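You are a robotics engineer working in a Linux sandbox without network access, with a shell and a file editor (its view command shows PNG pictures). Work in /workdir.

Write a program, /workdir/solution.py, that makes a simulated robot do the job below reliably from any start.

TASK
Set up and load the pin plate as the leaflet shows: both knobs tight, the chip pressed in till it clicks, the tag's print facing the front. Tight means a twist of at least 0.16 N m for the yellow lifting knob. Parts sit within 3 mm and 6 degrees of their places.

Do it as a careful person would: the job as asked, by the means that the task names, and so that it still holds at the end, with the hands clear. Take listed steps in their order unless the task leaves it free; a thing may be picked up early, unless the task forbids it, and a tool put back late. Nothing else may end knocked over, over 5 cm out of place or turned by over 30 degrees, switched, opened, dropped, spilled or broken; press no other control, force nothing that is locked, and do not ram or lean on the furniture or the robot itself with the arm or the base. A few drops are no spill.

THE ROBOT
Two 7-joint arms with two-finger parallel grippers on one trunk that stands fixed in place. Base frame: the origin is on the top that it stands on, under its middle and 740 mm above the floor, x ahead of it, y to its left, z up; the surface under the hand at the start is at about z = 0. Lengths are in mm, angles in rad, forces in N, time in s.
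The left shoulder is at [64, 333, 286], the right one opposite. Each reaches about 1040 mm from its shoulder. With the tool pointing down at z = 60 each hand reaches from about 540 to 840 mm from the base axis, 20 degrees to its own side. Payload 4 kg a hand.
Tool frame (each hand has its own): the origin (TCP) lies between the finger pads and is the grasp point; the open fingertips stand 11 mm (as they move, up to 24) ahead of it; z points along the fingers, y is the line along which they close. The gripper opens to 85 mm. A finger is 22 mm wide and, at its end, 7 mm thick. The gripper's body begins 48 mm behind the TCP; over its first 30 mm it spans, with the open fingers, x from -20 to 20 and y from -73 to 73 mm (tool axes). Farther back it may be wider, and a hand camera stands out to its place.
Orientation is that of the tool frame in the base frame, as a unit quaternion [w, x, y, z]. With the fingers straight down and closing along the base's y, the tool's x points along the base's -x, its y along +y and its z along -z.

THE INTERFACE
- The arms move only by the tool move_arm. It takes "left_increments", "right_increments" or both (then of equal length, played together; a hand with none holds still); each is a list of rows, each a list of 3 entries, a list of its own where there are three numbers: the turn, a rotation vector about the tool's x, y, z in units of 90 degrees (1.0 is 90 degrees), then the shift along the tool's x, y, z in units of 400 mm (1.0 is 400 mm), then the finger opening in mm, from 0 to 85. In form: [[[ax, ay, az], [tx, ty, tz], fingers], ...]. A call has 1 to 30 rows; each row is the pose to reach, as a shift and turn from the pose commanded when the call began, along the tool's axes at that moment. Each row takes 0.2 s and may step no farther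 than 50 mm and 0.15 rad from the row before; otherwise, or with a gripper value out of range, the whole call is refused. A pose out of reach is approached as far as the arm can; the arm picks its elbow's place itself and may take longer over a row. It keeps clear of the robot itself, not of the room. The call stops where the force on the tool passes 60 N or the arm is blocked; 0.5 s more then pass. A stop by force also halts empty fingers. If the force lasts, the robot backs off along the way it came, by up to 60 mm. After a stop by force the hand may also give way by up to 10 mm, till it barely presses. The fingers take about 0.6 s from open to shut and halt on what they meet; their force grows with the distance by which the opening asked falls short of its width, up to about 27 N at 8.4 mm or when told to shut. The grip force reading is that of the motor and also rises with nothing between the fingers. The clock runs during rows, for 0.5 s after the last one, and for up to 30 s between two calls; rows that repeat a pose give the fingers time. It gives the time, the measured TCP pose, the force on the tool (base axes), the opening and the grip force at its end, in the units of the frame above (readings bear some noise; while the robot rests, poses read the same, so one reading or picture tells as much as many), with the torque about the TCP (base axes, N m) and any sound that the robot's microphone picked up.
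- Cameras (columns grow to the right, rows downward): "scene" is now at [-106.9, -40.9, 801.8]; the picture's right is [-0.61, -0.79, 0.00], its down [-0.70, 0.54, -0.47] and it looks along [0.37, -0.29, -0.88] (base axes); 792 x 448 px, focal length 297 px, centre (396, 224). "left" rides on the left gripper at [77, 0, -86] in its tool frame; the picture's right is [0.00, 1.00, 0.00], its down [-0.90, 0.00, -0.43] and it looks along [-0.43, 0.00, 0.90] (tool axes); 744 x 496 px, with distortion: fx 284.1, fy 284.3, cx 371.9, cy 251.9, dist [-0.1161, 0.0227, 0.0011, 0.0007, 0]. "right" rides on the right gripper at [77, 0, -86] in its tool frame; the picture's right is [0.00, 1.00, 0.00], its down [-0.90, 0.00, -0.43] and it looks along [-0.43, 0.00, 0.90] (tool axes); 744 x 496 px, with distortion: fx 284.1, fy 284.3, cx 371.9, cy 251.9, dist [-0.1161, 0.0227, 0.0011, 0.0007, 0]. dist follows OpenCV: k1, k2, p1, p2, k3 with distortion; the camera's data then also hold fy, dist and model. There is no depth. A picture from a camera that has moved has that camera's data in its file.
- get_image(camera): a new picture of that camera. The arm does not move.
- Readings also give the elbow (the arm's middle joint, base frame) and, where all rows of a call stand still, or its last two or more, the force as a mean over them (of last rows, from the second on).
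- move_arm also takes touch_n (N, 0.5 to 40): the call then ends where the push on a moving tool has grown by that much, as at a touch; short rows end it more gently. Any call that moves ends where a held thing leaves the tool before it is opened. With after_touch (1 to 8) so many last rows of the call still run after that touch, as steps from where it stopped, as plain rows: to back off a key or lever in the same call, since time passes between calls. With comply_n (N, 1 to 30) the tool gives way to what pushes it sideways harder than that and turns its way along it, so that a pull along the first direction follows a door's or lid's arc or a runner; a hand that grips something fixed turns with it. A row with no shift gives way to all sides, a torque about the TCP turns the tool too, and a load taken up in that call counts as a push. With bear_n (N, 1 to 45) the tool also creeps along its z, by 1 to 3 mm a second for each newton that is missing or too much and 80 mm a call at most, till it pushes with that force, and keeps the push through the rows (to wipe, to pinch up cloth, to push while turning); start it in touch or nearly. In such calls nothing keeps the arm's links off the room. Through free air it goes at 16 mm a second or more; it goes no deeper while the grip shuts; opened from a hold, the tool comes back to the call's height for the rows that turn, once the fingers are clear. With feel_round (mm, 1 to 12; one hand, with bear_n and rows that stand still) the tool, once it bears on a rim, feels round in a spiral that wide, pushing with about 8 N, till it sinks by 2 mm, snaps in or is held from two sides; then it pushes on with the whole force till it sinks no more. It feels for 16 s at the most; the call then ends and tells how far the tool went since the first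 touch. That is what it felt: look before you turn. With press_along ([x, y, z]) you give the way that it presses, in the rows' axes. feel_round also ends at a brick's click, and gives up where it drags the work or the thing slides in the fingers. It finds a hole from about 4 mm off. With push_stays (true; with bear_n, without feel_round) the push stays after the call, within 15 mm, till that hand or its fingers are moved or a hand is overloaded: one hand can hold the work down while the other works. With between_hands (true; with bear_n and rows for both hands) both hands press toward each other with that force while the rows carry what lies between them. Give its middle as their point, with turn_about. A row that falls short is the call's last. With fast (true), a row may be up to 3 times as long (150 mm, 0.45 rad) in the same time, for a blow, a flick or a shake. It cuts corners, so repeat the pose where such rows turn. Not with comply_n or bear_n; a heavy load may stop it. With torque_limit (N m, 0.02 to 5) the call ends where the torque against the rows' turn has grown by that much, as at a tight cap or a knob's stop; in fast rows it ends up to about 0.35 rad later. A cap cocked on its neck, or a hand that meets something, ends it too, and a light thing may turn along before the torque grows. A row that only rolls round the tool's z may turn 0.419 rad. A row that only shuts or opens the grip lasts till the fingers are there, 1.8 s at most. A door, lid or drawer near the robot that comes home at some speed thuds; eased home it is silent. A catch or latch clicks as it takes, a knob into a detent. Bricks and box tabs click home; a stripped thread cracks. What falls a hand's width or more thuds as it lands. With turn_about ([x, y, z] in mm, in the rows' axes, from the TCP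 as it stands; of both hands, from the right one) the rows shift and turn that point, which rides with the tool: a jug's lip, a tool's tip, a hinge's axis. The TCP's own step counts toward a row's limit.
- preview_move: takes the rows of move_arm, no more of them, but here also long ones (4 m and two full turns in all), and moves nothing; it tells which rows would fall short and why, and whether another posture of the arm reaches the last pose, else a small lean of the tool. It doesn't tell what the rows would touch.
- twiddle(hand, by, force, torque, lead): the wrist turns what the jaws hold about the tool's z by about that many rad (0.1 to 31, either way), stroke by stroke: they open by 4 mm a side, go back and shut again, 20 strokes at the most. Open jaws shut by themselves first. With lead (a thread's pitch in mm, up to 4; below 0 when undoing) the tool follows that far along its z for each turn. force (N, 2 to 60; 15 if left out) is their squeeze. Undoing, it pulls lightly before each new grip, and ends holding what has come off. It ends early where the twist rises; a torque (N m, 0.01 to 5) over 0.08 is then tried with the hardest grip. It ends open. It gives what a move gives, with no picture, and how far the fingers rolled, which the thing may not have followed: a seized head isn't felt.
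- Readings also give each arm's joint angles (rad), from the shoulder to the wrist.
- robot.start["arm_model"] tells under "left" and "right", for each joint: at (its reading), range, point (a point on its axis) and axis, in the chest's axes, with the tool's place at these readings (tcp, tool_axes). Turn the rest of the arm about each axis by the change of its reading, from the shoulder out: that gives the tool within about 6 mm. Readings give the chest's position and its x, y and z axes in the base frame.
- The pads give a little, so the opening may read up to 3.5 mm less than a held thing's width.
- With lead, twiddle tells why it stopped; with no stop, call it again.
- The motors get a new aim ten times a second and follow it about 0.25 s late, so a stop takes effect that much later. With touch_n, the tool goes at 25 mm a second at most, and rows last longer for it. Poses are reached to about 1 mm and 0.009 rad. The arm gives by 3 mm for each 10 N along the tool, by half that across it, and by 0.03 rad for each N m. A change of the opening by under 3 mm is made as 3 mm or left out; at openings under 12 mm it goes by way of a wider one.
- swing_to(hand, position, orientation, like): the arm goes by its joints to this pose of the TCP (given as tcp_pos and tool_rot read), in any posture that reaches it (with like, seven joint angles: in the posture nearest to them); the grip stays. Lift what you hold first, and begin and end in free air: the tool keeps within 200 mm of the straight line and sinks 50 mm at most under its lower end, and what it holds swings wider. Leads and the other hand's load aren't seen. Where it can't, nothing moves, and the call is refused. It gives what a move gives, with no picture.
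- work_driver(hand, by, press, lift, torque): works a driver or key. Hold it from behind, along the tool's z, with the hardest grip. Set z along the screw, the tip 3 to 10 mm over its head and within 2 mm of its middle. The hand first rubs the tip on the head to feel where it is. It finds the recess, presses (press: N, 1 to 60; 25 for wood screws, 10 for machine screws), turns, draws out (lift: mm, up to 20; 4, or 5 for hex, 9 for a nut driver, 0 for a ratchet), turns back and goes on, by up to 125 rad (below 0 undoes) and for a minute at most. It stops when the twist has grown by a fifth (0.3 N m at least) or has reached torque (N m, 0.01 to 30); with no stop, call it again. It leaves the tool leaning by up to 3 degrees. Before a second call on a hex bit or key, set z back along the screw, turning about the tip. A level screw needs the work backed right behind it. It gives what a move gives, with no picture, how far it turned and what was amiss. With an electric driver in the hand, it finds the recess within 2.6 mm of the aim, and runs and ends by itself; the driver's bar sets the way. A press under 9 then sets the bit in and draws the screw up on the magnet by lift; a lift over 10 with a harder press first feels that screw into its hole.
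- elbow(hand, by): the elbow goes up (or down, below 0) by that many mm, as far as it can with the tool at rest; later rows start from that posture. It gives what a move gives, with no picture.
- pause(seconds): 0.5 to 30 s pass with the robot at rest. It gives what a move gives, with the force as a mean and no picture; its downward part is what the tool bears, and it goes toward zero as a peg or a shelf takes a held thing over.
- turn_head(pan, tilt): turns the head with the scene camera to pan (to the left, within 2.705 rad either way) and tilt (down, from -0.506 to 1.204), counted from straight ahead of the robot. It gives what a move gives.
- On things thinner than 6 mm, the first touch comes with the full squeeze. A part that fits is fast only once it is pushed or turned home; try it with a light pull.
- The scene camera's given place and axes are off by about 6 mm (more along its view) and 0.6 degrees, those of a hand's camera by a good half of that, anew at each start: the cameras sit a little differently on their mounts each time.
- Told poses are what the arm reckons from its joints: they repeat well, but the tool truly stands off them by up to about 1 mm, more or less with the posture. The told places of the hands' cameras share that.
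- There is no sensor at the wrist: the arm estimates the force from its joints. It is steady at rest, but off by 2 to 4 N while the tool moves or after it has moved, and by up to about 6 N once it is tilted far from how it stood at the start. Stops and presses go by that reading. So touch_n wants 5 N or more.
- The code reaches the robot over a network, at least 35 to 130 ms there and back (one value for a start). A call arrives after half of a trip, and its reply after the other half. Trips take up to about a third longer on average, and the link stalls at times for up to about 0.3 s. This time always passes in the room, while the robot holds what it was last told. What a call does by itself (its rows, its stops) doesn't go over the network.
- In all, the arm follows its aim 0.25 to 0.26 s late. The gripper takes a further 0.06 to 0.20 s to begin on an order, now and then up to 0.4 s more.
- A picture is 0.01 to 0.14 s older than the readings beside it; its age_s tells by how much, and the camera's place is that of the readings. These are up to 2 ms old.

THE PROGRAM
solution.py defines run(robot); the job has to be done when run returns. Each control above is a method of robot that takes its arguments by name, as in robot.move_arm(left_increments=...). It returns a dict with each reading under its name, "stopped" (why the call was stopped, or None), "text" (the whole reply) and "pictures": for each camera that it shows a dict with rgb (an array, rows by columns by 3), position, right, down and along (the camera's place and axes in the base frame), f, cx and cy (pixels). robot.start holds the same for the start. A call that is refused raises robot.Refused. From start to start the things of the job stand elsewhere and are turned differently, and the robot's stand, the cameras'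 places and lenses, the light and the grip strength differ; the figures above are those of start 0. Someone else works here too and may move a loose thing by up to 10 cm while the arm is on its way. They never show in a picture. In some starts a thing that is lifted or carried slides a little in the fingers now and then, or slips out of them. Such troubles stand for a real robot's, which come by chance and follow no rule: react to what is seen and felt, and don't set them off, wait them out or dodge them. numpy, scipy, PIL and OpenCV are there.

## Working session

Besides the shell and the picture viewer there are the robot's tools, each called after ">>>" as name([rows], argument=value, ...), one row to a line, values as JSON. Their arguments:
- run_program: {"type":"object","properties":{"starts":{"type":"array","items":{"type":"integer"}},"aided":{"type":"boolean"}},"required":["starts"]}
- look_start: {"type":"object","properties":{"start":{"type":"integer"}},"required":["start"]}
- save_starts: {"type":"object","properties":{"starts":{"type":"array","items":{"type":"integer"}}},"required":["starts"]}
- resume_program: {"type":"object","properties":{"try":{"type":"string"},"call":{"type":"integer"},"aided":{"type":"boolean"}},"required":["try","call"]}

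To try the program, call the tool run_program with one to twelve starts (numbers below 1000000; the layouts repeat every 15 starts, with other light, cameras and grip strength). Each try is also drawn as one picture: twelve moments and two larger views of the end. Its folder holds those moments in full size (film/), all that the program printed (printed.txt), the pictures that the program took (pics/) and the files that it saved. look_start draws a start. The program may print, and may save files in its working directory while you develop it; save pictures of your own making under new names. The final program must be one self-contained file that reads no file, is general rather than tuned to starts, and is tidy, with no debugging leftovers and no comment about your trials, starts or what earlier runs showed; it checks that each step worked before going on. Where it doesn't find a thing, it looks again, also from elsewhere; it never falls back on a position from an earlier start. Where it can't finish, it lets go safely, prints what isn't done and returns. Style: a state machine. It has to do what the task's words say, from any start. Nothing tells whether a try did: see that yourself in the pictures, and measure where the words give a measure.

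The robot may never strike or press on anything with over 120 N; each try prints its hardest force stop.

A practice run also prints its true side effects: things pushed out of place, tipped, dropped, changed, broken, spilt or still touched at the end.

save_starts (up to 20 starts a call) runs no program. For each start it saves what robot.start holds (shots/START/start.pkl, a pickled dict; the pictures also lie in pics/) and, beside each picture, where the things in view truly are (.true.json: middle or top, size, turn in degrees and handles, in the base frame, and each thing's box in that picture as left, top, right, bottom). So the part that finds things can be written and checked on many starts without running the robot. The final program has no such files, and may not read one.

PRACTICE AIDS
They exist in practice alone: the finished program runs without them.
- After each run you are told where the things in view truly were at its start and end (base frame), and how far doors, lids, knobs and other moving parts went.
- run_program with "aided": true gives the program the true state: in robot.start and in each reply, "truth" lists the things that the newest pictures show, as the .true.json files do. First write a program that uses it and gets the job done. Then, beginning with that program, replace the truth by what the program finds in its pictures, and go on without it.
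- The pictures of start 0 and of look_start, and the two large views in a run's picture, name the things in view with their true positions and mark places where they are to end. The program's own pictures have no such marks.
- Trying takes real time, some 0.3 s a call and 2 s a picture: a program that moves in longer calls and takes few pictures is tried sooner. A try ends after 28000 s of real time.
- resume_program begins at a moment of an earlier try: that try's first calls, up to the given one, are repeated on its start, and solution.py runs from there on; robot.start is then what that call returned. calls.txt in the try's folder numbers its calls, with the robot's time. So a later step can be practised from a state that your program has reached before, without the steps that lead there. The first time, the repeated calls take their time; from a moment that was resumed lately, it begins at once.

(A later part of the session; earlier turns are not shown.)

View /workdir/runs/036_start100/film.png

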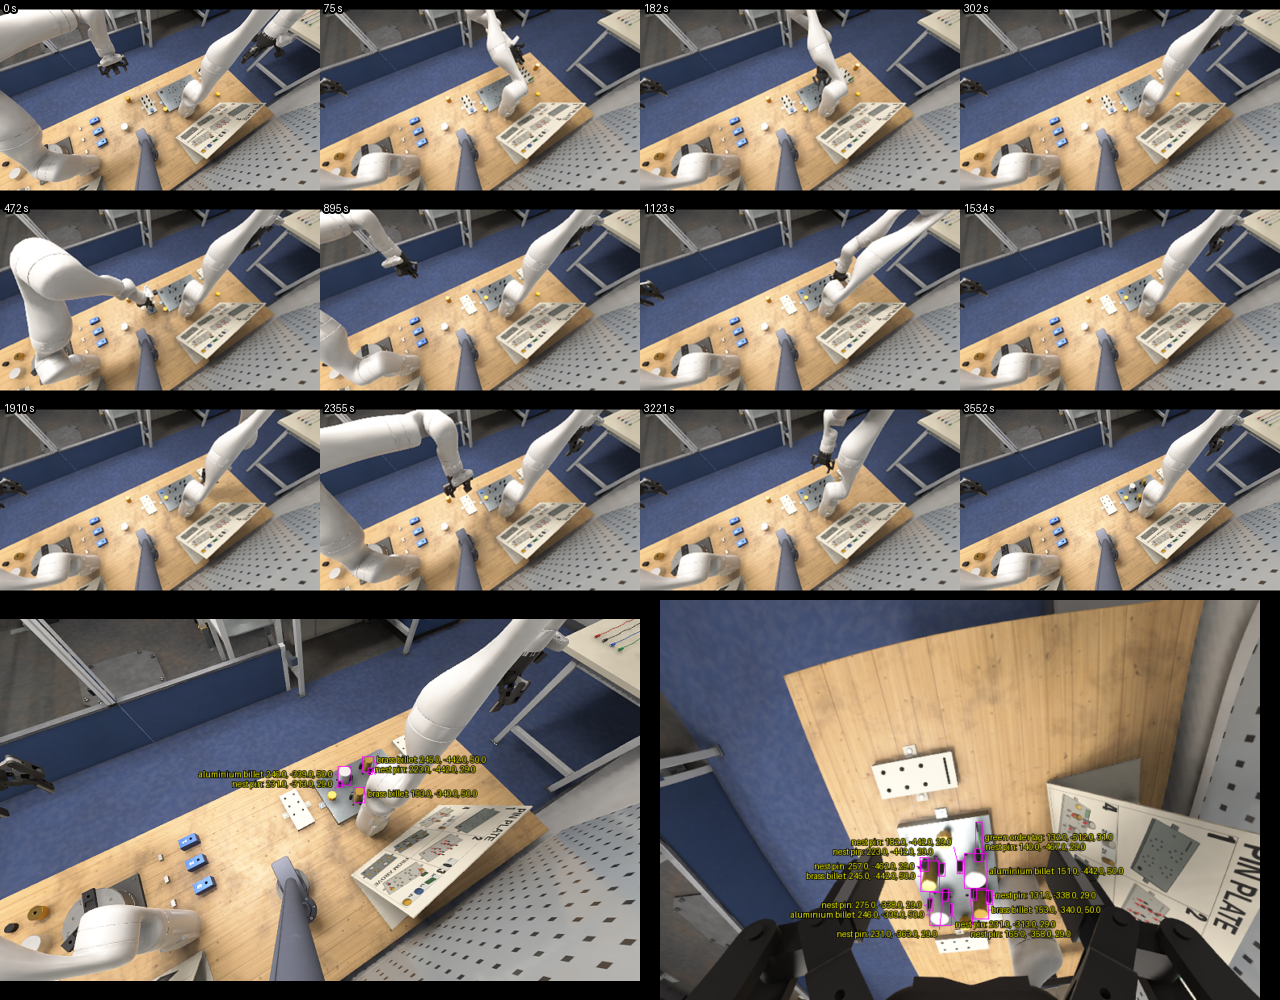

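```bash
cd /workdir; ls; wc -l src/*.py; cat dev/build.sh; cat src/60_job.py
```

```text
dev
pics
runs
shots
solution.py
solution_src.py
src
start0
   78 src/00_head.py
  217 src/05_job.py
  150 src/10_arm.py
  124 src/20_plan.py
   55 src/25_grasp.py
  169 src/30_hand.py
   95 src/40_view.py
  101 src/42_plate.py
  251 src/44_parts.py
   65 src/46_bench.py
  366 src/50_cell.py
  407 src/60_job.py
 2078 total
#!/bin/sh
# usage: dev/build.sh [extra files...]  -> solution.py
cd /workdir && cat src/*.py "$@" > solution.py && python3 -m py_compile solution.py && rm -rf __pycache__ && wc -l solution.py
# ------------------------------------------------------- the state machine

MOST_SETBACKS, MOST_MOVES, MOST_DRAGS = 20, 70, 8
PITCH = 1.25
# Well over the 0.16 N m asked for, as the wrist's torque reading is rough.
TIGHT = 0.33
CHIP_PUSH = 25.0


class Job:
    """Each state is a method that returns the next state; a Setback leads to `recover`."""

    def __init__(self, robot):
        self.cell = Cell(robot)
        self.goals, self.stuck = [], []
        self.goal = self.move = self.station = self.focus = None
        self.held = False
        self.setbacks = self.fruitless = self.moves = self.checked_step = 0

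    def run(self):
        state = self.survey
        while state:
            try:
                state = state()
            except (Setback, ArithmeticError, LookupError, ValueError, cv2.error) as setback:
                print(f"{state.__name__}: {setback}")
                self.setbacks += 1
                self.fruitless += 1
                state = self.recover if self.setbacks <= MOST_SETBACKS + 2 else None
        self.report()

    def report(self):
        for goal in self.goals:
            if not goal.done:
                x, y = self.cell.plate.local(goal.place.foot)
                print(f"Not done: the {goal.place.kind.name} at ({x:.0f}, {y:.0f}) on the plate.")
        if not self.goals:
            print("Nothing is done: the plate was not found.")
        elif all(goal.done for goal in self.goals):
            print("The pin plate is set up and loaded.")

    # ---- taking stock

    def survey(self):
        """Looks at everything afresh; after setbacks in a row, from other places."""
        cell = self.cell
        views = cell.look_around(60.0 * (self.fruitless > 1), self.focus)
        if not self.goals:
            root = cell.hands["right"].arm.root
            self.goals = sorted(leaflet_goals(cell.plate), key=lambda goal: (goal.step, norm(goal.place.foot - root)))
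        loose, cell.parts, self.stuck = self.loose(), [], []
        for part in loose:
            found, score = fit_resting(part, views, cell.plate, 2)
            if score > CERTAIN and not part.upright:
                cell.parts.append(second_look(found, score, views, cell.plate))
        placed = [goal.place for goal in self.goals if goal.part]
        for goal in self.goals:
            others = [place for place in placed if place is not goal.place]
            self._review(goal, [view for view in views if in_sight(goal.place.head, view.origin, others, 3)] or views)
        for rack in rack_places(cell.plate):
            score = fit_resting(rack.place, views, cell.plate, 1.5)[1]
            if score > SEEN and not self._taken(rack.place):
                self._note([second_look(rack.place, score, views, cell.plate)], views)
        for kind in KINDS:
            if self._missing(kind) > 0:
                self._note(search(kind, self._missing(kind), views, cell.plate, cell.bench, cell.parts), views)
        for kind in KINDS:
            if self._missing(kind) > 0 and self.fruitless:
                self._note(search_askew(kind, views, cell.plate, cell.bench, cell.parts), views)
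        self.checked_step = min((goal.step for goal in self.goals if not goal.done), default=None)
        return self.choose if self.checked_step else self.leave

    def loose(self):
        return [part for part in self.cell.parts if not any(goal.part is part for goal in self.goals)]

    def _missing(self, kind):
        return sum(goal.place.kind is kind for goal in self.goals) - sum(part.kind is kind for part in self.cell.parts)

    def _note(self, parts, views):
        self.cell.parts += [read_tag(part, views, self.cell.plate) if part.kind is TAG else part for part in parts]

    def _taken(self, place):
        return any(part.kind is place.kind and overlap(place, part) for part in self.cell.parts)

    def _sighting(self, goal, views):
        """The part at a goal, anywhere from proud of it to home, and its agreement."""
        shifts = np.diag([1.2, 1.2, goal.proud / 2])
        return fit(goal.place.moved(goal.proud / 2 * UP), views, self.cell.plate, shifts)

    def _review(self, goal, views):
        """Notes whether the views show the goal filled."""
        part, score = self._sighting(goal, views)
        coloured = share(views, self.cell.plate, part.head[None, None] - 3 * UP, COLOURS[part.kind]).max() > 0.4
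        goal.part = None
        there = score > (STAYED / 2 if coloured else STAYED) if goal.done else score > SEEN and coloured
        if there and not self._taken(goal.place):
            self._note([second_look(part, score, views, self.cell.plate)], views)
            part = self.cell.parts[-1]
            if not part.leaning and norm(turn_of(part.frame.T @ goal.place.frame)) < 0.5:
                goal.part = part
        goal.done = goal.part is not None and (goal.done or not goal.proud)

    def choose(self):
        """Takes up a goal of the earliest step that is not done, once a survey has confirmed the steps before."""
        self.station = None
        waiting = [goal for goal in self.goals if not goal.done]
        if not waiting or waiting[0].step > self.checked_step:
            return self.survey
        self.moves += 1
        if self.moves > MOST_MOVES:
            return self.leave
        waiting = [goal for goal in waiting if goal.step == waiting[0].step]
        for goal in waiting:
            if goal.part:
                self.goal = goal
                return self.press if goal.place.kind is CHIP else self.tighten
        self.cell.holds = {}
        self.move = next(filter(None, self._moves(waiting)), None)
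        if not self.move:
            raise Setback(f"no {waiting[0].place.kind.name} is in sight and in reach")
        return self.fetch if isinstance(self.move, Transfer) else self.drag

    def _moves(self, waiting):
        """Tries to plan transfers and drags, the most wanted first. Parts that do not stand upright
        need the most room, so they lead. One that nothing helps has to wait for the next survey."""
        cell = self.cell
        movable = [part for part in cell.parts if not any(goal.part is part and goal.proud for goal in self.goals)]
        easiest = {goal.place.kind: goal for goal in self.goals if not goal.done}
        for upright in (False, True):
            parts = [part for part in self.loose() if part.upright == upright and part.kind in easiest and part not in self.stuck]
            parts = [part for part in parts if not upright or easiest[part.kind] in waiting]
            yield from (cell.plan([part for part in parts if part.kind is goal.place.kind], goal) for goal in waiting)
            yield from (cell.relay(part, easiest[part.kind]) for part in parts)
            yield from (cell.drag(part) for part in parts if len(cell.drags) < MOST_DRAGS)
            yield from (cell.make_room(part, easiest[part.kind], movable) for part in parts)
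            self.stuck += parts

    # ---- moving a part

    def fetch(self):
        """Closes in on the part with two looks, and grips it."""
        cell, transfer = self.cell, self.move
        self.station, hand, part = transfer.pick, transfer.pick.hand, transfer.part
        cell.arrive(transfer.pick, transfer.opening)
        views = [cell.picture(hand)]
        pos, axes = self._sight_part(views, 7)
        tips = carry(hand_balls(transfer.opening), pos, axes)[:, 2].min() - 4
        hover = max((part.balls()[:, 2] + part.balls()[:, 3]).max() + 3 - tips, 15)
        hand.move(pos + hover * UP, axes)
        views.append(cell.picture(hand))
        pos, axes = self._sight_part(views, 3)
        hand.move(pos + hover * UP, axes)
        if hand.touch(pos, force=10) and hand.pos[2] > pos[2] + 2:
            raise Setback(f"the fingers met something at the {part.kind.name}")
        hand.grip(0)
        self._check_grip()
        self.held = True
        for goal in self.goals:
            if goal.part is part:
                goal.part, goal.done = None, False
        return self.lift

    def _sight_part(self, views, reach):
        """Finds the part again near where it was, and gives the tool pose that grips it."""
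        transfer, plate = self.move, self.cell.plate
        others, middles = [other for other in self.cell.parts if other is not transfer.part], transfer.part.balls()[:, :3]
        views = [view for view in views if in_sight(middles, view.origin, others, 0).mean() > 0.3] or views[:1]
        views = [blanked(view, [other for other in others if not in_sight(middles, view.origin, [other], 2).all()], plate)
                 for view in views]
        part, _ = fit_resting(transfer.part, views, plate, reach)
        if fit_resting(part, views[-1:], plate, 1)[1] < 0.9 * SEEN:
            raise Setback(f"the {part.kind.name} is not where it was")
        transfer.part.put(part)
        pos, axes = transfer.grasp.poses(part)
        nearest = np.einsum("nij,ij->n", axes, transfer.pick.axes).argmax()
        return pos[nearest], axes[nearest]

    def _check_grip(self):
        if not self.move.gripped:
            raise Setback(f"the jaws do not hold the {self.move.part.kind.name} as they should")

    def lift(self):
        hand = self.move.pick.hand
        pos = hand.aim[0]
        hand.move(pos + 16 * UP, step=6)
        hand.move(pos + self.move.pick.rise * UP)
        self._check_grip()
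        return self.carry

    def carry(self):
        transfer = self.move
        self.station, hand = transfer.place, transfer.place.hand
        self.cell.go(hand, transfer.place.above, np.r_[hand_balls(hand.opening), transfer.grasp.part.balls()], transfer.part)
        self._check_grip()
        return self.seat

    def seat(self):
        """Lowers the part till it bears, and feels for the hole if it stands on the rim."""
        transfer = self.move
        hand, goal = transfer.place.hand, transfer.goal
        aim = transfer.place.pos + self.cell.bias(hand, goal.place.middle) * (goal.step > 0)
        hand.heard = ""
        hand.move(aim + transfer.place.rise * UP, transfer.place.axes)
        hand.touch(aim - 8 * UP)
        self._check_grip()
        if goal.screwed:
            return self.thread
        if goal.proud:
            hand.push(CHIP_PUSH)
        elif goal.depth > 5 and not self._is_in(hand, aim, goal):
            hand.bear_down(12, 2, feel_round=4)
            if not self._is_in(hand, aim, goal):
                raise Setback(f"the {goal.place.kind.name} does not go in")
        return self.release

    @staticmethod
    def _is_in(hand, aim, goal):
        """Whether the part has entered its hole. A hand that stays high may stand on
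        the rim, or the part has slid down in the jaws: then the hole holds it from the sides."""
        aside = 3 * hand.axes[:, 1]
        return hand.pos[2] - aim[2] < goal.depth - 6 or hand.follows(3 * UP, 3 * UP - aside, 3 * UP + aside) < 3.8

    def thread(self):
        """Starts the knob on its stud, and tries it with a light pull."""
        hand = self.move.place.hand
        for sink in (1.5, 4.0):
            hand.roll(STROKE / 2, sink)
            if hand.follows(5 * UP) < 2:
                return self.release
            hand.roll(-STROKE / 2)
        raise Setback("the knob has not caught its thread")

    def release(self):
        """Lets go, and checks from above that the part stayed where it was put."""
        cell, transfer = self.cell, self.move
        hand, goal, part = transfer.place.hand, transfer.goal, transfer.part
        hand.grip(transfer.opening)
        self.held = False
        home = not goal.proud or part.kind is CHIP and "snap" in hand.heard
        part.put(goal.place if home else goal.entry)
        self._rise(hand, transfer.place)
        view = cell.anchor(cell.picture(hand))
        if goal.step:
            found, score = self._sighting(goal, [view])
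        else:
            found, score = fit_resting(part, [view], cell.plate, 12)
            part.put(found)
            cell.tried.append(found)
        if score < STAYED:
            raise Setback(f"the {part.kind.name} did not stay where it was put")
        if goal.step:
            goal.part, goal.done = part, home
            self.fruitless, self.focus, cell.tried = 0, None, []
        return self.choose

    @staticmethod
    def _rise(hand, station):
        hand.move(hand.aim[0] + 20 * UP, step=10)
        hand.move(station.pos + station.rise * UP)

    def _hover(self, stations, opening, point):
        """Brings an empty hand over the first of these stations at a point. Gives the hand, and where its TCP has to go."""
        if not stations:
            raise Setback("neither hand can get there")
        self.station = station = stations[0]
        self.cell.arrive(station, opening)
        aim = station.pos + self.cell.bias(station.hand, point)
        station.hand.move(aim + station.rise * UP, station.axes)
        return station.hand, aim

    def drag(self):
        """Drags a part that the jaws cannot get around into the open."""
        drag = self.move
        self.cell.drags.append(drag)
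        hand, aim = self._hover([drag.station], 0, drag.part.middle)
        if not hand.touch(aim - 7 * UP, force=6) or hand.pos[2] > aim[2] + 5:
            raise Setback(f"the {drag.part.kind.name} is not where it was")
        hand.move(hand.aim[0] + (1.5 if drag.part.kind is TAG else -3.0) * UP)
        hand.touch(hand.aim[0] + drag.shift, force=18)
        self.focus, self.station = hand.pos, None
        self._rise(hand, drag.station)
        return self.survey

    # ---- making parts fast

    def press(self):
        """Presses the chip with the shut fingertips till it clicks. One that sinks
        to the pocket's floor without a click is upside down."""
        cell, goal = self.cell, self.goal
        hand, aim = self._hover(cell.tip_stations(goal.part, goal.place.head, 0, 0, TIP_LEANS), 0, goal.place.head)
        hand.heard = ""
        if not hand.touch(aim - 10 * UP, force=6):
            raise Setback("the chip is not in its pocket")
        hand.push(CHIP_PUSH)
        home = hand.pos[2] < aim[2] + 2.5
        self._rise(hand, self.station)
        if "snap" in hand.heard:
            goal.part.put(goal.place)
            goal.done = True
        else:
            goal.part.put(goal.place.moved(np.zeros(3), vec(0, np.pi, 0)) if home else goal.entry)
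            goal.part = None
        return self.choose

    def tighten(self):
        """Runs the knob down stroke by stroke with a light grip, till it resists a firm one."""
        cell, goal = self.cell, self.goal
        opening = 2 * KNOB.radius + 12
        neck = vec(*goal.place.foot[:2], goal.ground + 3)
        stations = cell.tip_stations(goal.part, neck, 2 * KNOB.radius, opening, roll=STROKE)
        hand, aim = self._hover(stations, opening, goal.place.head)
        if hand.touch(aim, force=10):
            raise Setback("the fingers met something at the knob")
        stroke = next((angle for angle in STROKE * vec(1, 0.75, 0.5, 0.25) if hand.can_roll(angle)), None)
        if stroke is None:
            raise Setback("the wrist cannot turn the knob")
        start, frame = hand.aim
        for count in range(int(2 * np.pi * (goal.proud / PITCH + 4) / stroke)):
            twist = self._twist_held(hand)
            if twist >= TIGHT:
                print(f"A knob is tight: it holds against {twist:.2f} N m.")
                goal.part.put(goal.place)
                goal.done = True
                break
            hand.grip(2 * KNOB.radius - 3)
            rest = stroke - turn_of(frame.T @ hand.aim[1])[2]
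            hand.roll(rest, sink=PITCH * rest / (2 * np.pi))
            hand.grip(opening)
            # Each stroke starts at another part of the knob's lobes.
            hand.roll((count + 1) % 3 * np.pi / 12 - stroke, sink=hand.aim[0][2] - start[2])
        hand.grip(opening)
        self._rise(hand, self.station)
        if not goal.done:
            raise Setback("the knob does not get tight")
        return self.choose

    @staticmethod
    def _twist_held(hand):
        """Grips hard and turns by small steps. Gives the twist that lasts for two of them, or one far over TIGHT."""
        hand.grip(0)
        if abs(hand.opening - 2 * KNOB.radius) > 4:
            raise Setback("the jaws do not hold the knob")
        slack, twists = hand.twist, []
        for _ in range(5):
            hand.roll(0.02)
            twists.append(hand.twist - slack)
            if twists[-1] > 1.5 * TIGHT:
                return twists[-1]
            if len(twists) > 1 and not TIGHT / 2 < min(twists[-2:]) < TIGHT:
                break
        return min(twists[-2:])

    # ---- when something has gone wrong, and at the end

    def recover(self):
        """Finds another way to set down what is still held. Else it lets go, and gets both hands up."""
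        cell = self.cell
        if self.station:
            cell.shunned.append(self.station)
            self.focus, self.station = self.station.hand.pos, None
        if self.held:
            hand, self.held = self.move.pick.hand, False
            hand.grip(0)
            if hand.opening > 1 and self.setbacks <= MOST_SETBACKS and self._reroute():
                self.held = True
                return self.carry
            if hand.opening > 1:
                hand.touch(hand.aim[0] - min(hand.pos[2], 110) * UP)
        for hand in cell.hands.values():
            if hand.asked < max(hand.opening - 1, 1):
                hand.grip(hand.opening + 8)
            self._get_up(hand, hand_balls(hand.opening))
        return self.survey if self.setbacks <= MOST_SETBACKS and self.fruitless < 8 else self.leave

    def _get_up(self, hand, balls):
        lowest = (carry(balls, hand.pos, hand.axes)[:, 2] - balls[:, 3]).min()
        if lowest < self.cell.travel_height:
            hand.move(hand.aim[0] + (self.cell.travel_height + 4 - lowest) * UP, step=10)

    def _reroute(self):
        """Gives the held part another way to its goal if this is its first setback, or else to a halt."""
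        cell, transfer = self.cell, self.move
        hand, part, grasp = transfer.pick.hand, transfer.part, transfer.grasp
        transfer.setbacks += 1
        if transfer.setbacks > 4:
            return False
        goals = [transfer.goal] if transfer.setbacks == 1 and transfer.gripped else []
        goals += sorted([*cell.halts(part, True), *cell.halts(part, False)], key=lambda halt: halt.ground)
        cell.holds = {}
        transfer.opening += max(hand.opening - grasp.width, 0)
        grasp.width = hand.opening
        for goal in goals:
            places = cell.holding(hand, part, grasp, transfer.opening, goal.entry, goal.screwed * STROKE / 2)
            if places:
                self._get_up(hand, np.r_[hand_balls(hand.opening), grasp.part.balls()])
                transfer.goal, transfer.place = goal, min(places, key=lambda place: place.cost_from(hand.joints))
                return True
        return False

    def leave(self):
        for hand in self.cell.hands.values():
            self.cell.park(hand)
        return None


def run(robot):
    Job(robot).run()
```

```bash
cd /workdir; cat src/00_head.py src/05_job.py src/40_view.py src/42_plate.py
```

```text
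"""Sets up and loads the pin plate as the leaflet shows.

Order of work: twelve pins; tag, chip and both knobs; four billets.
The state machine is `Job`, at the end of this file:

    survey  -> choose, or leave once all is done
    choose  -> fetch -> lift -> carry -> seat (-> thread) -> release -> choose
    choose  -> press or tighten -> choose
    choose  -> survey after each step of the leaflet, or drag -> survey
    Setback -> recover -> carry, survey or leave

Units are mm, rad, N and s, in the base frame unless a name says otherwise.
"""
import copy
import itertools
from contextlib import contextmanager
from dataclasses import dataclass, field
from functools import cached_property

import cv2
import numpy as np
from scipy.ndimage import gaussian_filter, label, map_coordinates, maximum_filter
from scipy.optimize import least_squares
from scipy.spatial.transform import Rotation

SIDES = ("right", "left")
UP = np.array([0.0, 0.0, 1.0])


class Setback(Exception):
    """A step did not work out; the state machine looks again and retries."""


# ---------------------------------------------------------------- geometry

def vec(*values):
    return np.array(values, float)


def norm(v):
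    return np.linalg.norm(v, axis=-1)


def unit(v):
    return v / np.maximum(norm(v), 1e-9)[..., None]


def turn(rotvec):
    return Rotation.from_rotvec(rotvec).as_matrix()


def turn_of(matrix):
    return Rotation.from_matrix(matrix).as_rotvec()


def about(axis, angle):
    """Rotation matrices about the y (1) or z (2) axis, for an array of angles."""
    angle = np.asarray(angle, float)
    i, j = (axis + 1) % 3, (axis + 2) % 3
    m = np.zeros(angle.shape + (3, 3))
    m[..., axis, axis] = 1
    m[..., i, i] = m[..., j, j] = np.cos(angle)
    m[..., j, i] = np.sin(angle)
    m[..., i, j] = -np.sin(angle)
    return m


def level(angle):
    """The level unit vector with this compass angle."""
    return np.stack([np.cos(angle), np.sin(angle), np.zeros_like(angle)], -1)


def tool_axes(heading, lean):
    """A tool with level jaws. Its camera stands out toward `heading`, and its
    fingers point that way by `lean` from straight down."""
    return about(2, heading) @ about(1, -np.asarray(lean)) @ np.diag([1.0, -1.0, -1.0])


# ------------------------------------------------- the job, from the leaflet

@dataclass(frozen=True)
class Kind:
    """A kind of part. Its profile lists (height, radius) from foot to head; the tag's radius
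    is half its thickness. The fingers take it between the two heights of `body`."""
    name: str
    profile: tuple
    body: tuple

    @property
    def radius(self):
        return max(radius for _, radius in self.profile)

    @property
    def length(self):
        return self.profile[-1][0]


PIN = Kind("pin", ((0, 4.0), (12, 4.0), (12, 6.0), (36, 6.0), (42, 3.0)), (12, 36))
TAG = Kind("tag", ((0, 1.5), (48, 1.5)), (0, 48))
CHIP = Kind("chip", ((0, 12.0), (20, 12.0)), (0, 20))
KNOB = Kind("knob", ((0, 8.0), (8, 8.0), (8, 14.6), (30, 14.6)), (8, 30))
BRASS = Kind("brass billet", ((0, 16.0), (60, 16.0)), (0, 60))
ALUMINIUM = Kind("aluminium billet", ((0, 22.0), (60, 22.0)), (0, 60))
BILLETS = (BRASS, ALUMINIUM)
KINDS = (*BILLETS, KNOB, CHIP, TAG, PIN)

PIN_SHANK = 12.0
TAG_WIDTH = 50.0

WORK_AREA = vec(-150, -960), vec(430, 200)

# The plate's frame has its origin under the plate's middle and x toward the word FRONT.
PLATE_HALF, PLATE_TOP = vec(95, 160), 20.0
RACK_HALF, RACK_TOP = vec(75, 34), 16.0
RACKS = (vec(30, -260), vec(30, 260))
RACK_HOLES = [rack + vec(x, y) for rack in RACKS for x in (-16, 20, 56) for y in (-18, 18)]
RACK_SLOT, RACK_SLOT_FLOOR = vec(-30, -260), 3.0
HOLE_RADIUS = 4.2
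STUDS, STUD_TOP = (vec(0, -130), vec(0, 130)), 28.0
POCKET, POCKET_FLOOR = vec(66, 128), 12.5
SLOT, SLOT_FLOOR = vec(-68, -122), 7.0
# What is fixed, as blocks (middle, half size, top): the plate and the racks, each with its lugs and bolts, and the studs.
BLOCKS = [((0, 0), *block) for block in ((PLATE_HALF, PLATE_TOP), ((12, 182), 6), ((4, 176), 9))]
BLOCKS += [(rack, *block) for rack in RACKS for block in ((RACK_HALF, RACK_TOP), ((12, 55), 4), ((5, 51), 6))]
BLOCKS += [(stud, (4, 4), STUD_TOP) for stud in STUDS]
NESTS = ((vec(-46, 52), BRASS), (vec(-46, -52), ALUMINIUM), (vec(46, 52), ALUMINIUM), (vec(46, -52), BRASS))


def nest_holes(middle, billet):
    """The three holes whose pins hold this kind of billet."""
    first = np.pi if billet is BRASS else 0.0
    reach = billet.radius + PIN.radius + 0.7
    return [middle + reach * level(first + k * 2 * np.pi / 3)[:2] for k in range(3)]


PLATE_HOLES = np.array([(*hole, PLATE_TOP) for middle, _ in NESTS for kind in BILLETS for hole in nest_holes(middle, kind)])


@dataclass
class Plate:
    """Where the plate is, with the racks that are bolted down beside it."""
    origin: np.ndarray
    yaw: float

    def at(self, local, z):
        local = np.asarray(local, float)
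        flat = local @ about(2, self.yaw)[:2, :2].T
        return self.origin + np.concatenate([flat, np.broadcast_to(z, local.shape[:-1])[..., None]], -1)

    def local(self, point):
        return (np.asarray(point)[..., :2] - self.origin[:2]) @ about(2, self.yaw)[:2, :2]

    def floor(self, point):
        """The height of whatever fixed surface is under a point."""
        local = self.local(point)
        z = np.where((np.abs(local) < PLATE_HALF).all(-1), PLATE_TOP, 0.0)
        for rack in RACKS:
            z = np.where((np.abs(local - rack) < RACK_HALF).all(-1), RACK_TOP, z)
        return z + self.origin[2]

    def hides(self, points, eye):
        """Whether the bench, a rack or the plate is in the way from each point to `eye`."""
        hidden = np.zeros(points.shape[:-1], bool)
        for top in self.origin[2] + vec(0, RACK_TOP, PLATE_TOP):
            below = points[..., 2] < top - 2
            sight = eye - points[below]
            hidden[below] |= self.floor(eye - sight * (eye[2] - top) / sight[:, 2:]) >= top
        return hidden


@dataclass(eq=False)
class Part:
    """A part: the middle of its foot, and its axes. Its z runs from foot to head; a tag's x is out of its print."""
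    kind: Kind
    foot: np.ndarray
    frame: np.ndarray = field(default_factory=lambda: np.eye(3))

    @property
    def axis(self):
        return self.frame[:, 2]

    @property
    def middle(self):
        return self.foot + self.axis * self.kind.length / 2

    @property
    def head(self):
        return self.foot + self.axis * self.kind.length

    @property
    def upright(self):
        return self.axis[2] > 0.9

    @property
    def on_end(self):
        return abs(self.axis[2]) > 0.9

    @property
    def lying(self):
        return abs(self.frame[2, 0]) > 0.7 if self.kind is TAG else not self.on_end

    @property
    def tilt(self):
        """How far it is from standing or lying squarely."""
        return np.arccos(min(np.abs(self.frame[2]).max(), 1))

    @property
    def leaning(self):
        return self.tilt > 0.06

    @property
    def span(self):
        """The heights of its lowest and its highest point."""
        x, y, z = np.abs(self.frame[2])
        across = x * TAG.radius + y * TAG_WIDTH / 2 if self.kind is TAG else np.hypot(x, y) * self.kind.radius
        return self.middle[2] + vec(-1, 1) * (across + z * self.kind.length / 2)

    def put(self, place):
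        self.foot, self.frame = place.foot, place.frame

    def moved(self, shift, spin=np.zeros(3)):
        """The part shifted, and turned about its middle."""
        return centred(self.kind, self.middle + shift, turn(spin) @ self.frame)

    def contains(self, points, margin=0.0):
        x, y, z = np.moveaxis((points - self.foot) @ self.frame, -1, 0)
        radius = np.interp(z, *zip(*self.kind.profile)) + margin
        within = (np.abs(x) < radius) & (np.abs(y) < TAG_WIDTH / 2 + margin) if self.kind is TAG else np.hypot(x, y) < radius
        return within & (z > -margin) & (z < self.kind.length + margin)

    def balls(self):
        """Balls (x, y, z, radius) that cover it."""
        kind = self.kind
        across, radius = ((-20, -10, 0, 10, 20), 7.0) if kind is TAG else ((0,), 1.15 * kind.radius)
        heights = np.linspace(0.55 * radius, kind.length - 0.55 * radius, int(kind.length / radius) + 1)
        return np.array([(*(self.foot + self.frame @ vec(0, y, z)), radius) for y in across for z in heights])

    def block(self, obstacles):
        kind = self.kind
        if kind is TAG:
            obstacles.box(self.middle, (2, TAG_WIDTH / 2, kind.length / 2), self.frame)
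        elif self.on_end and not self.leaning:
            obstacles.post(self.middle, kind.radius, self.middle[2] + kind.length / 2)
        else:
            obstacles.box(self.middle, (kind.radius, kind.radius, kind.length / 2), self.frame)


def centred(kind, middle, frame):
    return Part(kind, middle - frame[:, 2] * kind.length / 2, frame)


@dataclass(eq=False)
class Goal:
    """A place for a part. The fingertips stay above `ground` there. A part that has yet to be
    pressed or screwed home stands `proud` of its place. Step 0 is only a halt on the way."""
    step: int
    place: Part
    ground: float
    proud: float = 0.0
    part: Part = None
    done: bool = False

    @property
    def entry(self):
        return self.place.moved(self.proud * UP)

    @property
    def depth(self):
        return self.ground - self.place.span[0]

    @property
    def screwed(self):
        return self.place.kind is KNOB and self.step > 0


def standing(kind, plate, local, z):
    return Part(kind, plate.at(local, z), about(2, plate.yaw))


def leaflet_goals(plate):
    top, pin_foot = plate.origin[2] + PLATE_TOP, PLATE_TOP - PIN_SHANK
    goals = [Goal(1, standing(PIN, plate, hole, pin_foot), top) for nest in NESTS for hole in nest_holes(*nest)]
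    goals += [Goal(2, standing(TAG, plate, SLOT, SLOT_FLOOR), top)]
    goals += [Goal(2, standing(CHIP, plate, POCKET, POCKET_FLOOR), top, 6.0)]
    goals += [Goal(2, standing(KNOB, plate, stud, PLATE_TOP), top + 8, STUD_TOP - PLATE_TOP) for stud in STUDS]
    goals += [Goal(3, standing(kind, plate, middle, PLATE_TOP), top - PIN_SHANK + PIN.length) for middle, kind in NESTS]
    return goals


def rack_places(plate):
    top = plate.origin[2] + RACK_TOP
    places = [Goal(0, standing(PIN, plate, hole, RACK_TOP - PIN_SHANK), top) for hole in RACK_HOLES]
    return places + [Goal(0, standing(TAG, plate, RACK_SLOT, RACK_SLOT_FLOOR), top)]


# ------------------------------------------------------------------ vision

SPHERE = unit(np.array([point for point in itertools.product(range(-2, 3), repeat=3) if any(point)], float))


class View:
    """A picture with its camera. `told` is the camera's pose as the robot gives it, and
    `free` marks the pixels that are not taken up by the `balls` of the robot itself."""

    def __init__(self, picture, side, mount, balls):
        self.side = side
        self.rgb = np.asarray(picture["rgb"], np.float32)
        self.focal = vec(picture["f"], picture.get("fy", picture["f"]))
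        self.centre = vec(picture["cx"], picture["cy"])
        self.dist = np.array(picture.get("dist", np.zeros(5)), float)
        axes = np.array([picture["right"], picture["down"], picture["along"]], float).T
        self.told = np.array(picture["position"], float), Rotation.from_matrix(axes).as_matrix()
        self.correct(mount)
        self.free = np.zeros(self.rgb.shape[:2], np.uint8)
        self.free[2:-2, 2:-2] = 1
        self.holes = np.zeros((0, 3)), np.zeros((0, 2))
        for *middle, radius in balls:
            self.cover(middle + (radius + 1) * SPHERE)

    def cover(self, points):
        """Masks the part of the picture that a convex body with these corners takes up."""
        points = points[(points - self.origin) @ self.axes[:, 2] > 20]
        if len(points):
            cv2.fillConvexPoly(self.free, cv2.convexHull(self.project(points).round().astype(np.int32)), 0)

    @cached_property
    def edges(self):
        """Each pixel's edge as a vector at twice the angle of its normal, of length 0 to 1."""
        tone = cv2.GaussianBlur(np.log(self.rgb + 25), (0, 0), 0.8)
        gx, gy = cv2.Sobel(tone, -1, 1, 0) / 8, cv2.Sobel(tone, -1, 0, 1) / 8
        steep = np.sqrt((gx ** 2 + gy ** 2).sum(-1)) + 1e-6
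        doubled = np.dstack([(gx ** 2 - gy ** 2).sum(-1), 2 * (gx * gy).sum(-1)])
        return doubled * (self.free / (steep * (steep + 0.06)))[..., None]

    @cached_property
    def tints(self):
        """How much redder, bluer and lighter than the bench's wood each pixel is, as logarithms."""
        r, g, b = np.moveaxis(np.log(cv2.GaussianBlur(self.rgb, (0, 0), 0.8) + 5), -1, 0)
        tints = np.dstack([r - g, b - g, g])
        values, shown = self.sample(grid(*WORK_AREA, 6.0, 0.0), tints)
        red, blue, light = np.moveaxis(values, -1, 0)
        wooden = shown & (red > 0.08) & (red - blue > 0.3) & (blue > -0.6) & (light > 4.2)
        return tints - (np.median(values[wooden], 0) if wooden.sum() > 50 else vec(0.2, -0.3, 5.0))

    def correct(self, error):
        """Places the camera by a shift and a turn in its own axes."""
        origin, axes = self.told
        self.origin, self.axes = origin + axes @ error[:3], axes @ turn(error[3:])

    def project(self, points):
        """Pixels of points; those behind the camera or far aside land outside the picture."""
        seen = (np.asarray(points) - self.origin) @ self.axes
        depth = np.maximum(seen[..., 2], 1e-3)
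        x, y = np.clip(seen[..., 0] / depth, -9, 9), np.clip(seen[..., 1] / depth, -9, 9)
        k1, k2, p1, p2, k3 = self.dist
        r2 = x * x + y * y
        near = np.minimum(r2, 4.5)
        scale = 1 + near * (k1 + near * (k2 + near * k3))
        bent = np.stack([x * scale + 2 * p1 * x * y + p2 * (r2 + 2 * x * x),
                         y * scale + 2 * p2 * x * y + p1 * (r2 + 2 * y * y)], -1)
        return bent * self.focal + self.centre

    def sample(self, points, image=None):
        """The picture's values at points (rows, columns, 3), and which of them it shows."""
        pixels = self.project(points).astype(np.float32)
        values = cv2.remap(self.rgb if image is None else image, pixels, None, cv2.INTER_LINEAR)
        return values, cv2.remap(self.free, pixels, None, cv2.INTER_NEAREST) > 0


def grid(low, high, step, z):
    """Points of a level grid; rows run along x and columns along y."""
    x, y = np.meshgrid(np.arange(low[0], high[0] + step / 2, step),
                       np.arange(low[1], high[1] + step / 2, step), indexing="ij")
    return np.stack([x, y, np.full_like(x, z, float)], -1)


def ring_kernel(inner, outer):
    size = int(np.ceil(outer)) + 1
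    r = np.hypot(*np.mgrid[-size:size + 1, -size:size + 1])
    kernel = (np.clip(outer - r + 0.5, 0, 1) - np.clip(inner - r + 0.5, 0, 1) * (inner > 0)).astype(np.float32)
    return kernel / kernel.sum()


def peaks(score, least, apart):
    """Rows and columns of the local maxima over `least`, the best first."""
    top = cv2.dilate(score, np.ones((2 * apart + 1,) * 2, np.uint8))
    found = np.argwhere((score >= top) & (score > least))
    return found[np.argsort(-score[tuple(found.T)])]


# ------------------------------------------- finding the plate by its holes

def hole_score(view, points, step):
    """How much each point of a level grid looks like the middle of a hole."""
    values, shown = view.sample(points)
    grey = values.mean(-1)
    inner = cv2.filter2D(grey, -1, ring_kernel((HOLE_RADIUS - 1.6) / step, HOLE_RADIUS / step))
    outer = cv2.filter2D(grey, -1, ring_kernel(HOLE_RADIUS / step, (HOLE_RADIUS + 1.6) / step))
    size = int(2 * (HOLE_RADIUS + 1.6) / step)
    return (outer - inner) / (outer + 10) * cv2.erode(shown.astype(np.uint8), np.ones((size, size), np.uint8))


def match_plate(view):
    """Searches a view for the plate's pattern of holes. Notes the holes that fit, and gives the plate or None."""
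    points = grid(*WORK_AREA, 1.0, PLATE_TOP)
    found = points[tuple(peaks(hole_score(view, points, 1.0), 0.15, 5)[:70].T)]
    spots, model = found[:, :2] @ (1, 1j), PLATE_HOLES[:, :2] @ (1, 1j)
    first, second = np.array(list(itertools.permutations(range(len(model)), 2))).T
    spans = model[second] - model[first]
    most, plate = 11, None
    for a, b in itertools.combinations(spots[:30], 2):
        alike = np.abs(np.abs(spans) - abs(b - a)) < 0.06 * abs(b - a)
        if abs(b - a) < 90 or not alike.any():
            continue
        spin = (b - a) / spans[alike]
        origin = a - spin * model[first[alike]]
        apart = np.abs((origin[:, None] + spin[:, None] * model)[..., None] - spots)
        fits = apart.min(-1) < 2.2
        best = fits.sum(-1).argmax()
        if fits[best].sum() > most:
            most = fits[best].sum()
            plate = Plate(vec(origin[best].real, origin[best].imag, 0), np.angle(spin[best]))
            view.holes = PLATE_HOLES[fits[best]], view.project(found[apart[best].argmin(-1)[fits[best]]])
    return plate


def spot_holes(view, plate, holes, search):
    """Those of the holes (x, y, z in the plate's frame) that the view shows, and their pixels."""
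    step, margin = 0.4, 16
    half = search + margin * step
    patch = grid((-half, -half), (half, half), step, 0.0)
    seen, pixels = [], []
    for hole in holes:
        middle = plate.at(hole[:2], hole[2])
        sight = view.origin - middle
        if sight[2] < 0.5 * norm(sight):
            continue
        score = hole_score(view, middle + patch, step)[margin:-margin, margin:-margin]
        i, j = np.unravel_index(score.argmax(), score.shape)
        if score[i, j] > 0.15 and 0 < i < len(score) - 1 and 0 < j < len(score) - 1:
            shift = vec(summit(score[i - 1:i + 2, j]), summit(score[i, j - 1:j + 2]), 0) * step
            seen.append(hole)
            pixels.append(view.project(middle + patch[i + margin, j + margin] + shift))
    return np.reshape(seen, (-1, 3)), np.reshape(pixels, (-1, 2))


def summit(three):
    """Where a parabola through three neighbouring values peaks."""
    return (three[0] - three[2]) / min(2 * (three[0] + three[2] - 2 * three[1]), -1e-9)


MOUNT_SPREAD = vec(3, 3, 5, 0.007, 0.007, 0.007)
POSTURE_SPREAD = vec(0.5, 0.5, 0.5, 0.001, 0.001, 0.001)
PIXEL_SPREAD = 0.2


def misfit(view, plate, error):
    view.correct(error)
    holes, pixels = view.holes
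    return (view.project(plate.at(holes[:, :2], holes[:, 2])) - pixels).ravel() / PIXEL_SPREAD


def calibrate(views, plate, mounts):
    """Fits the plate and each hand camera's place on its mount to the holes spotted in the views."""
    views = [view for view in views if len(view.holes[0]) >= 4]

    def unpack(x):
        return Plate(x[:3], x[3]), dict(zip(SIDES, x[4:16].reshape(2, 6) * MOUNT_SPREAD)), x[16:].reshape(-1, 6)

    def residuals(x):
        plate, mounts, postures = unpack(x)
        fits = [misfit(view, plate, mounts[view.side] + own * POSTURE_SPREAD) for view, own in zip(views, postures)]
        return np.concatenate([soften(np.concatenate(fits)), x[4:], [x[2] / 1.0]])

    guess = [plate.origin, [plate.yaw], *(mounts[side] / MOUNT_SPREAD for side in SIDES), np.zeros(6 * len(views))]
    return unpack(least_squares(residuals, np.concatenate(guess), x_scale="jac", max_nfev=40).x)[:2]


def soften(residuals):
    """Lets far-off residuals count for little in a least-squares fit."""
    return np.sign(residuals) * np.sqrt(4 * np.log1p(residuals ** 2 / 4))


def settle(view, plate, mount):
    """Places a view's camera by its mount and, where it shows enough holes, by those."""
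    own = np.zeros(6)
    if len(view.holes[0]) >= 4:
        own = least_squares(lambda x: np.r_[soften(misfit(view, plate, mount + x * POSTURE_SPREAD)), x], own).x
    view.correct(mount + own * POSTURE_SPREAD)
```

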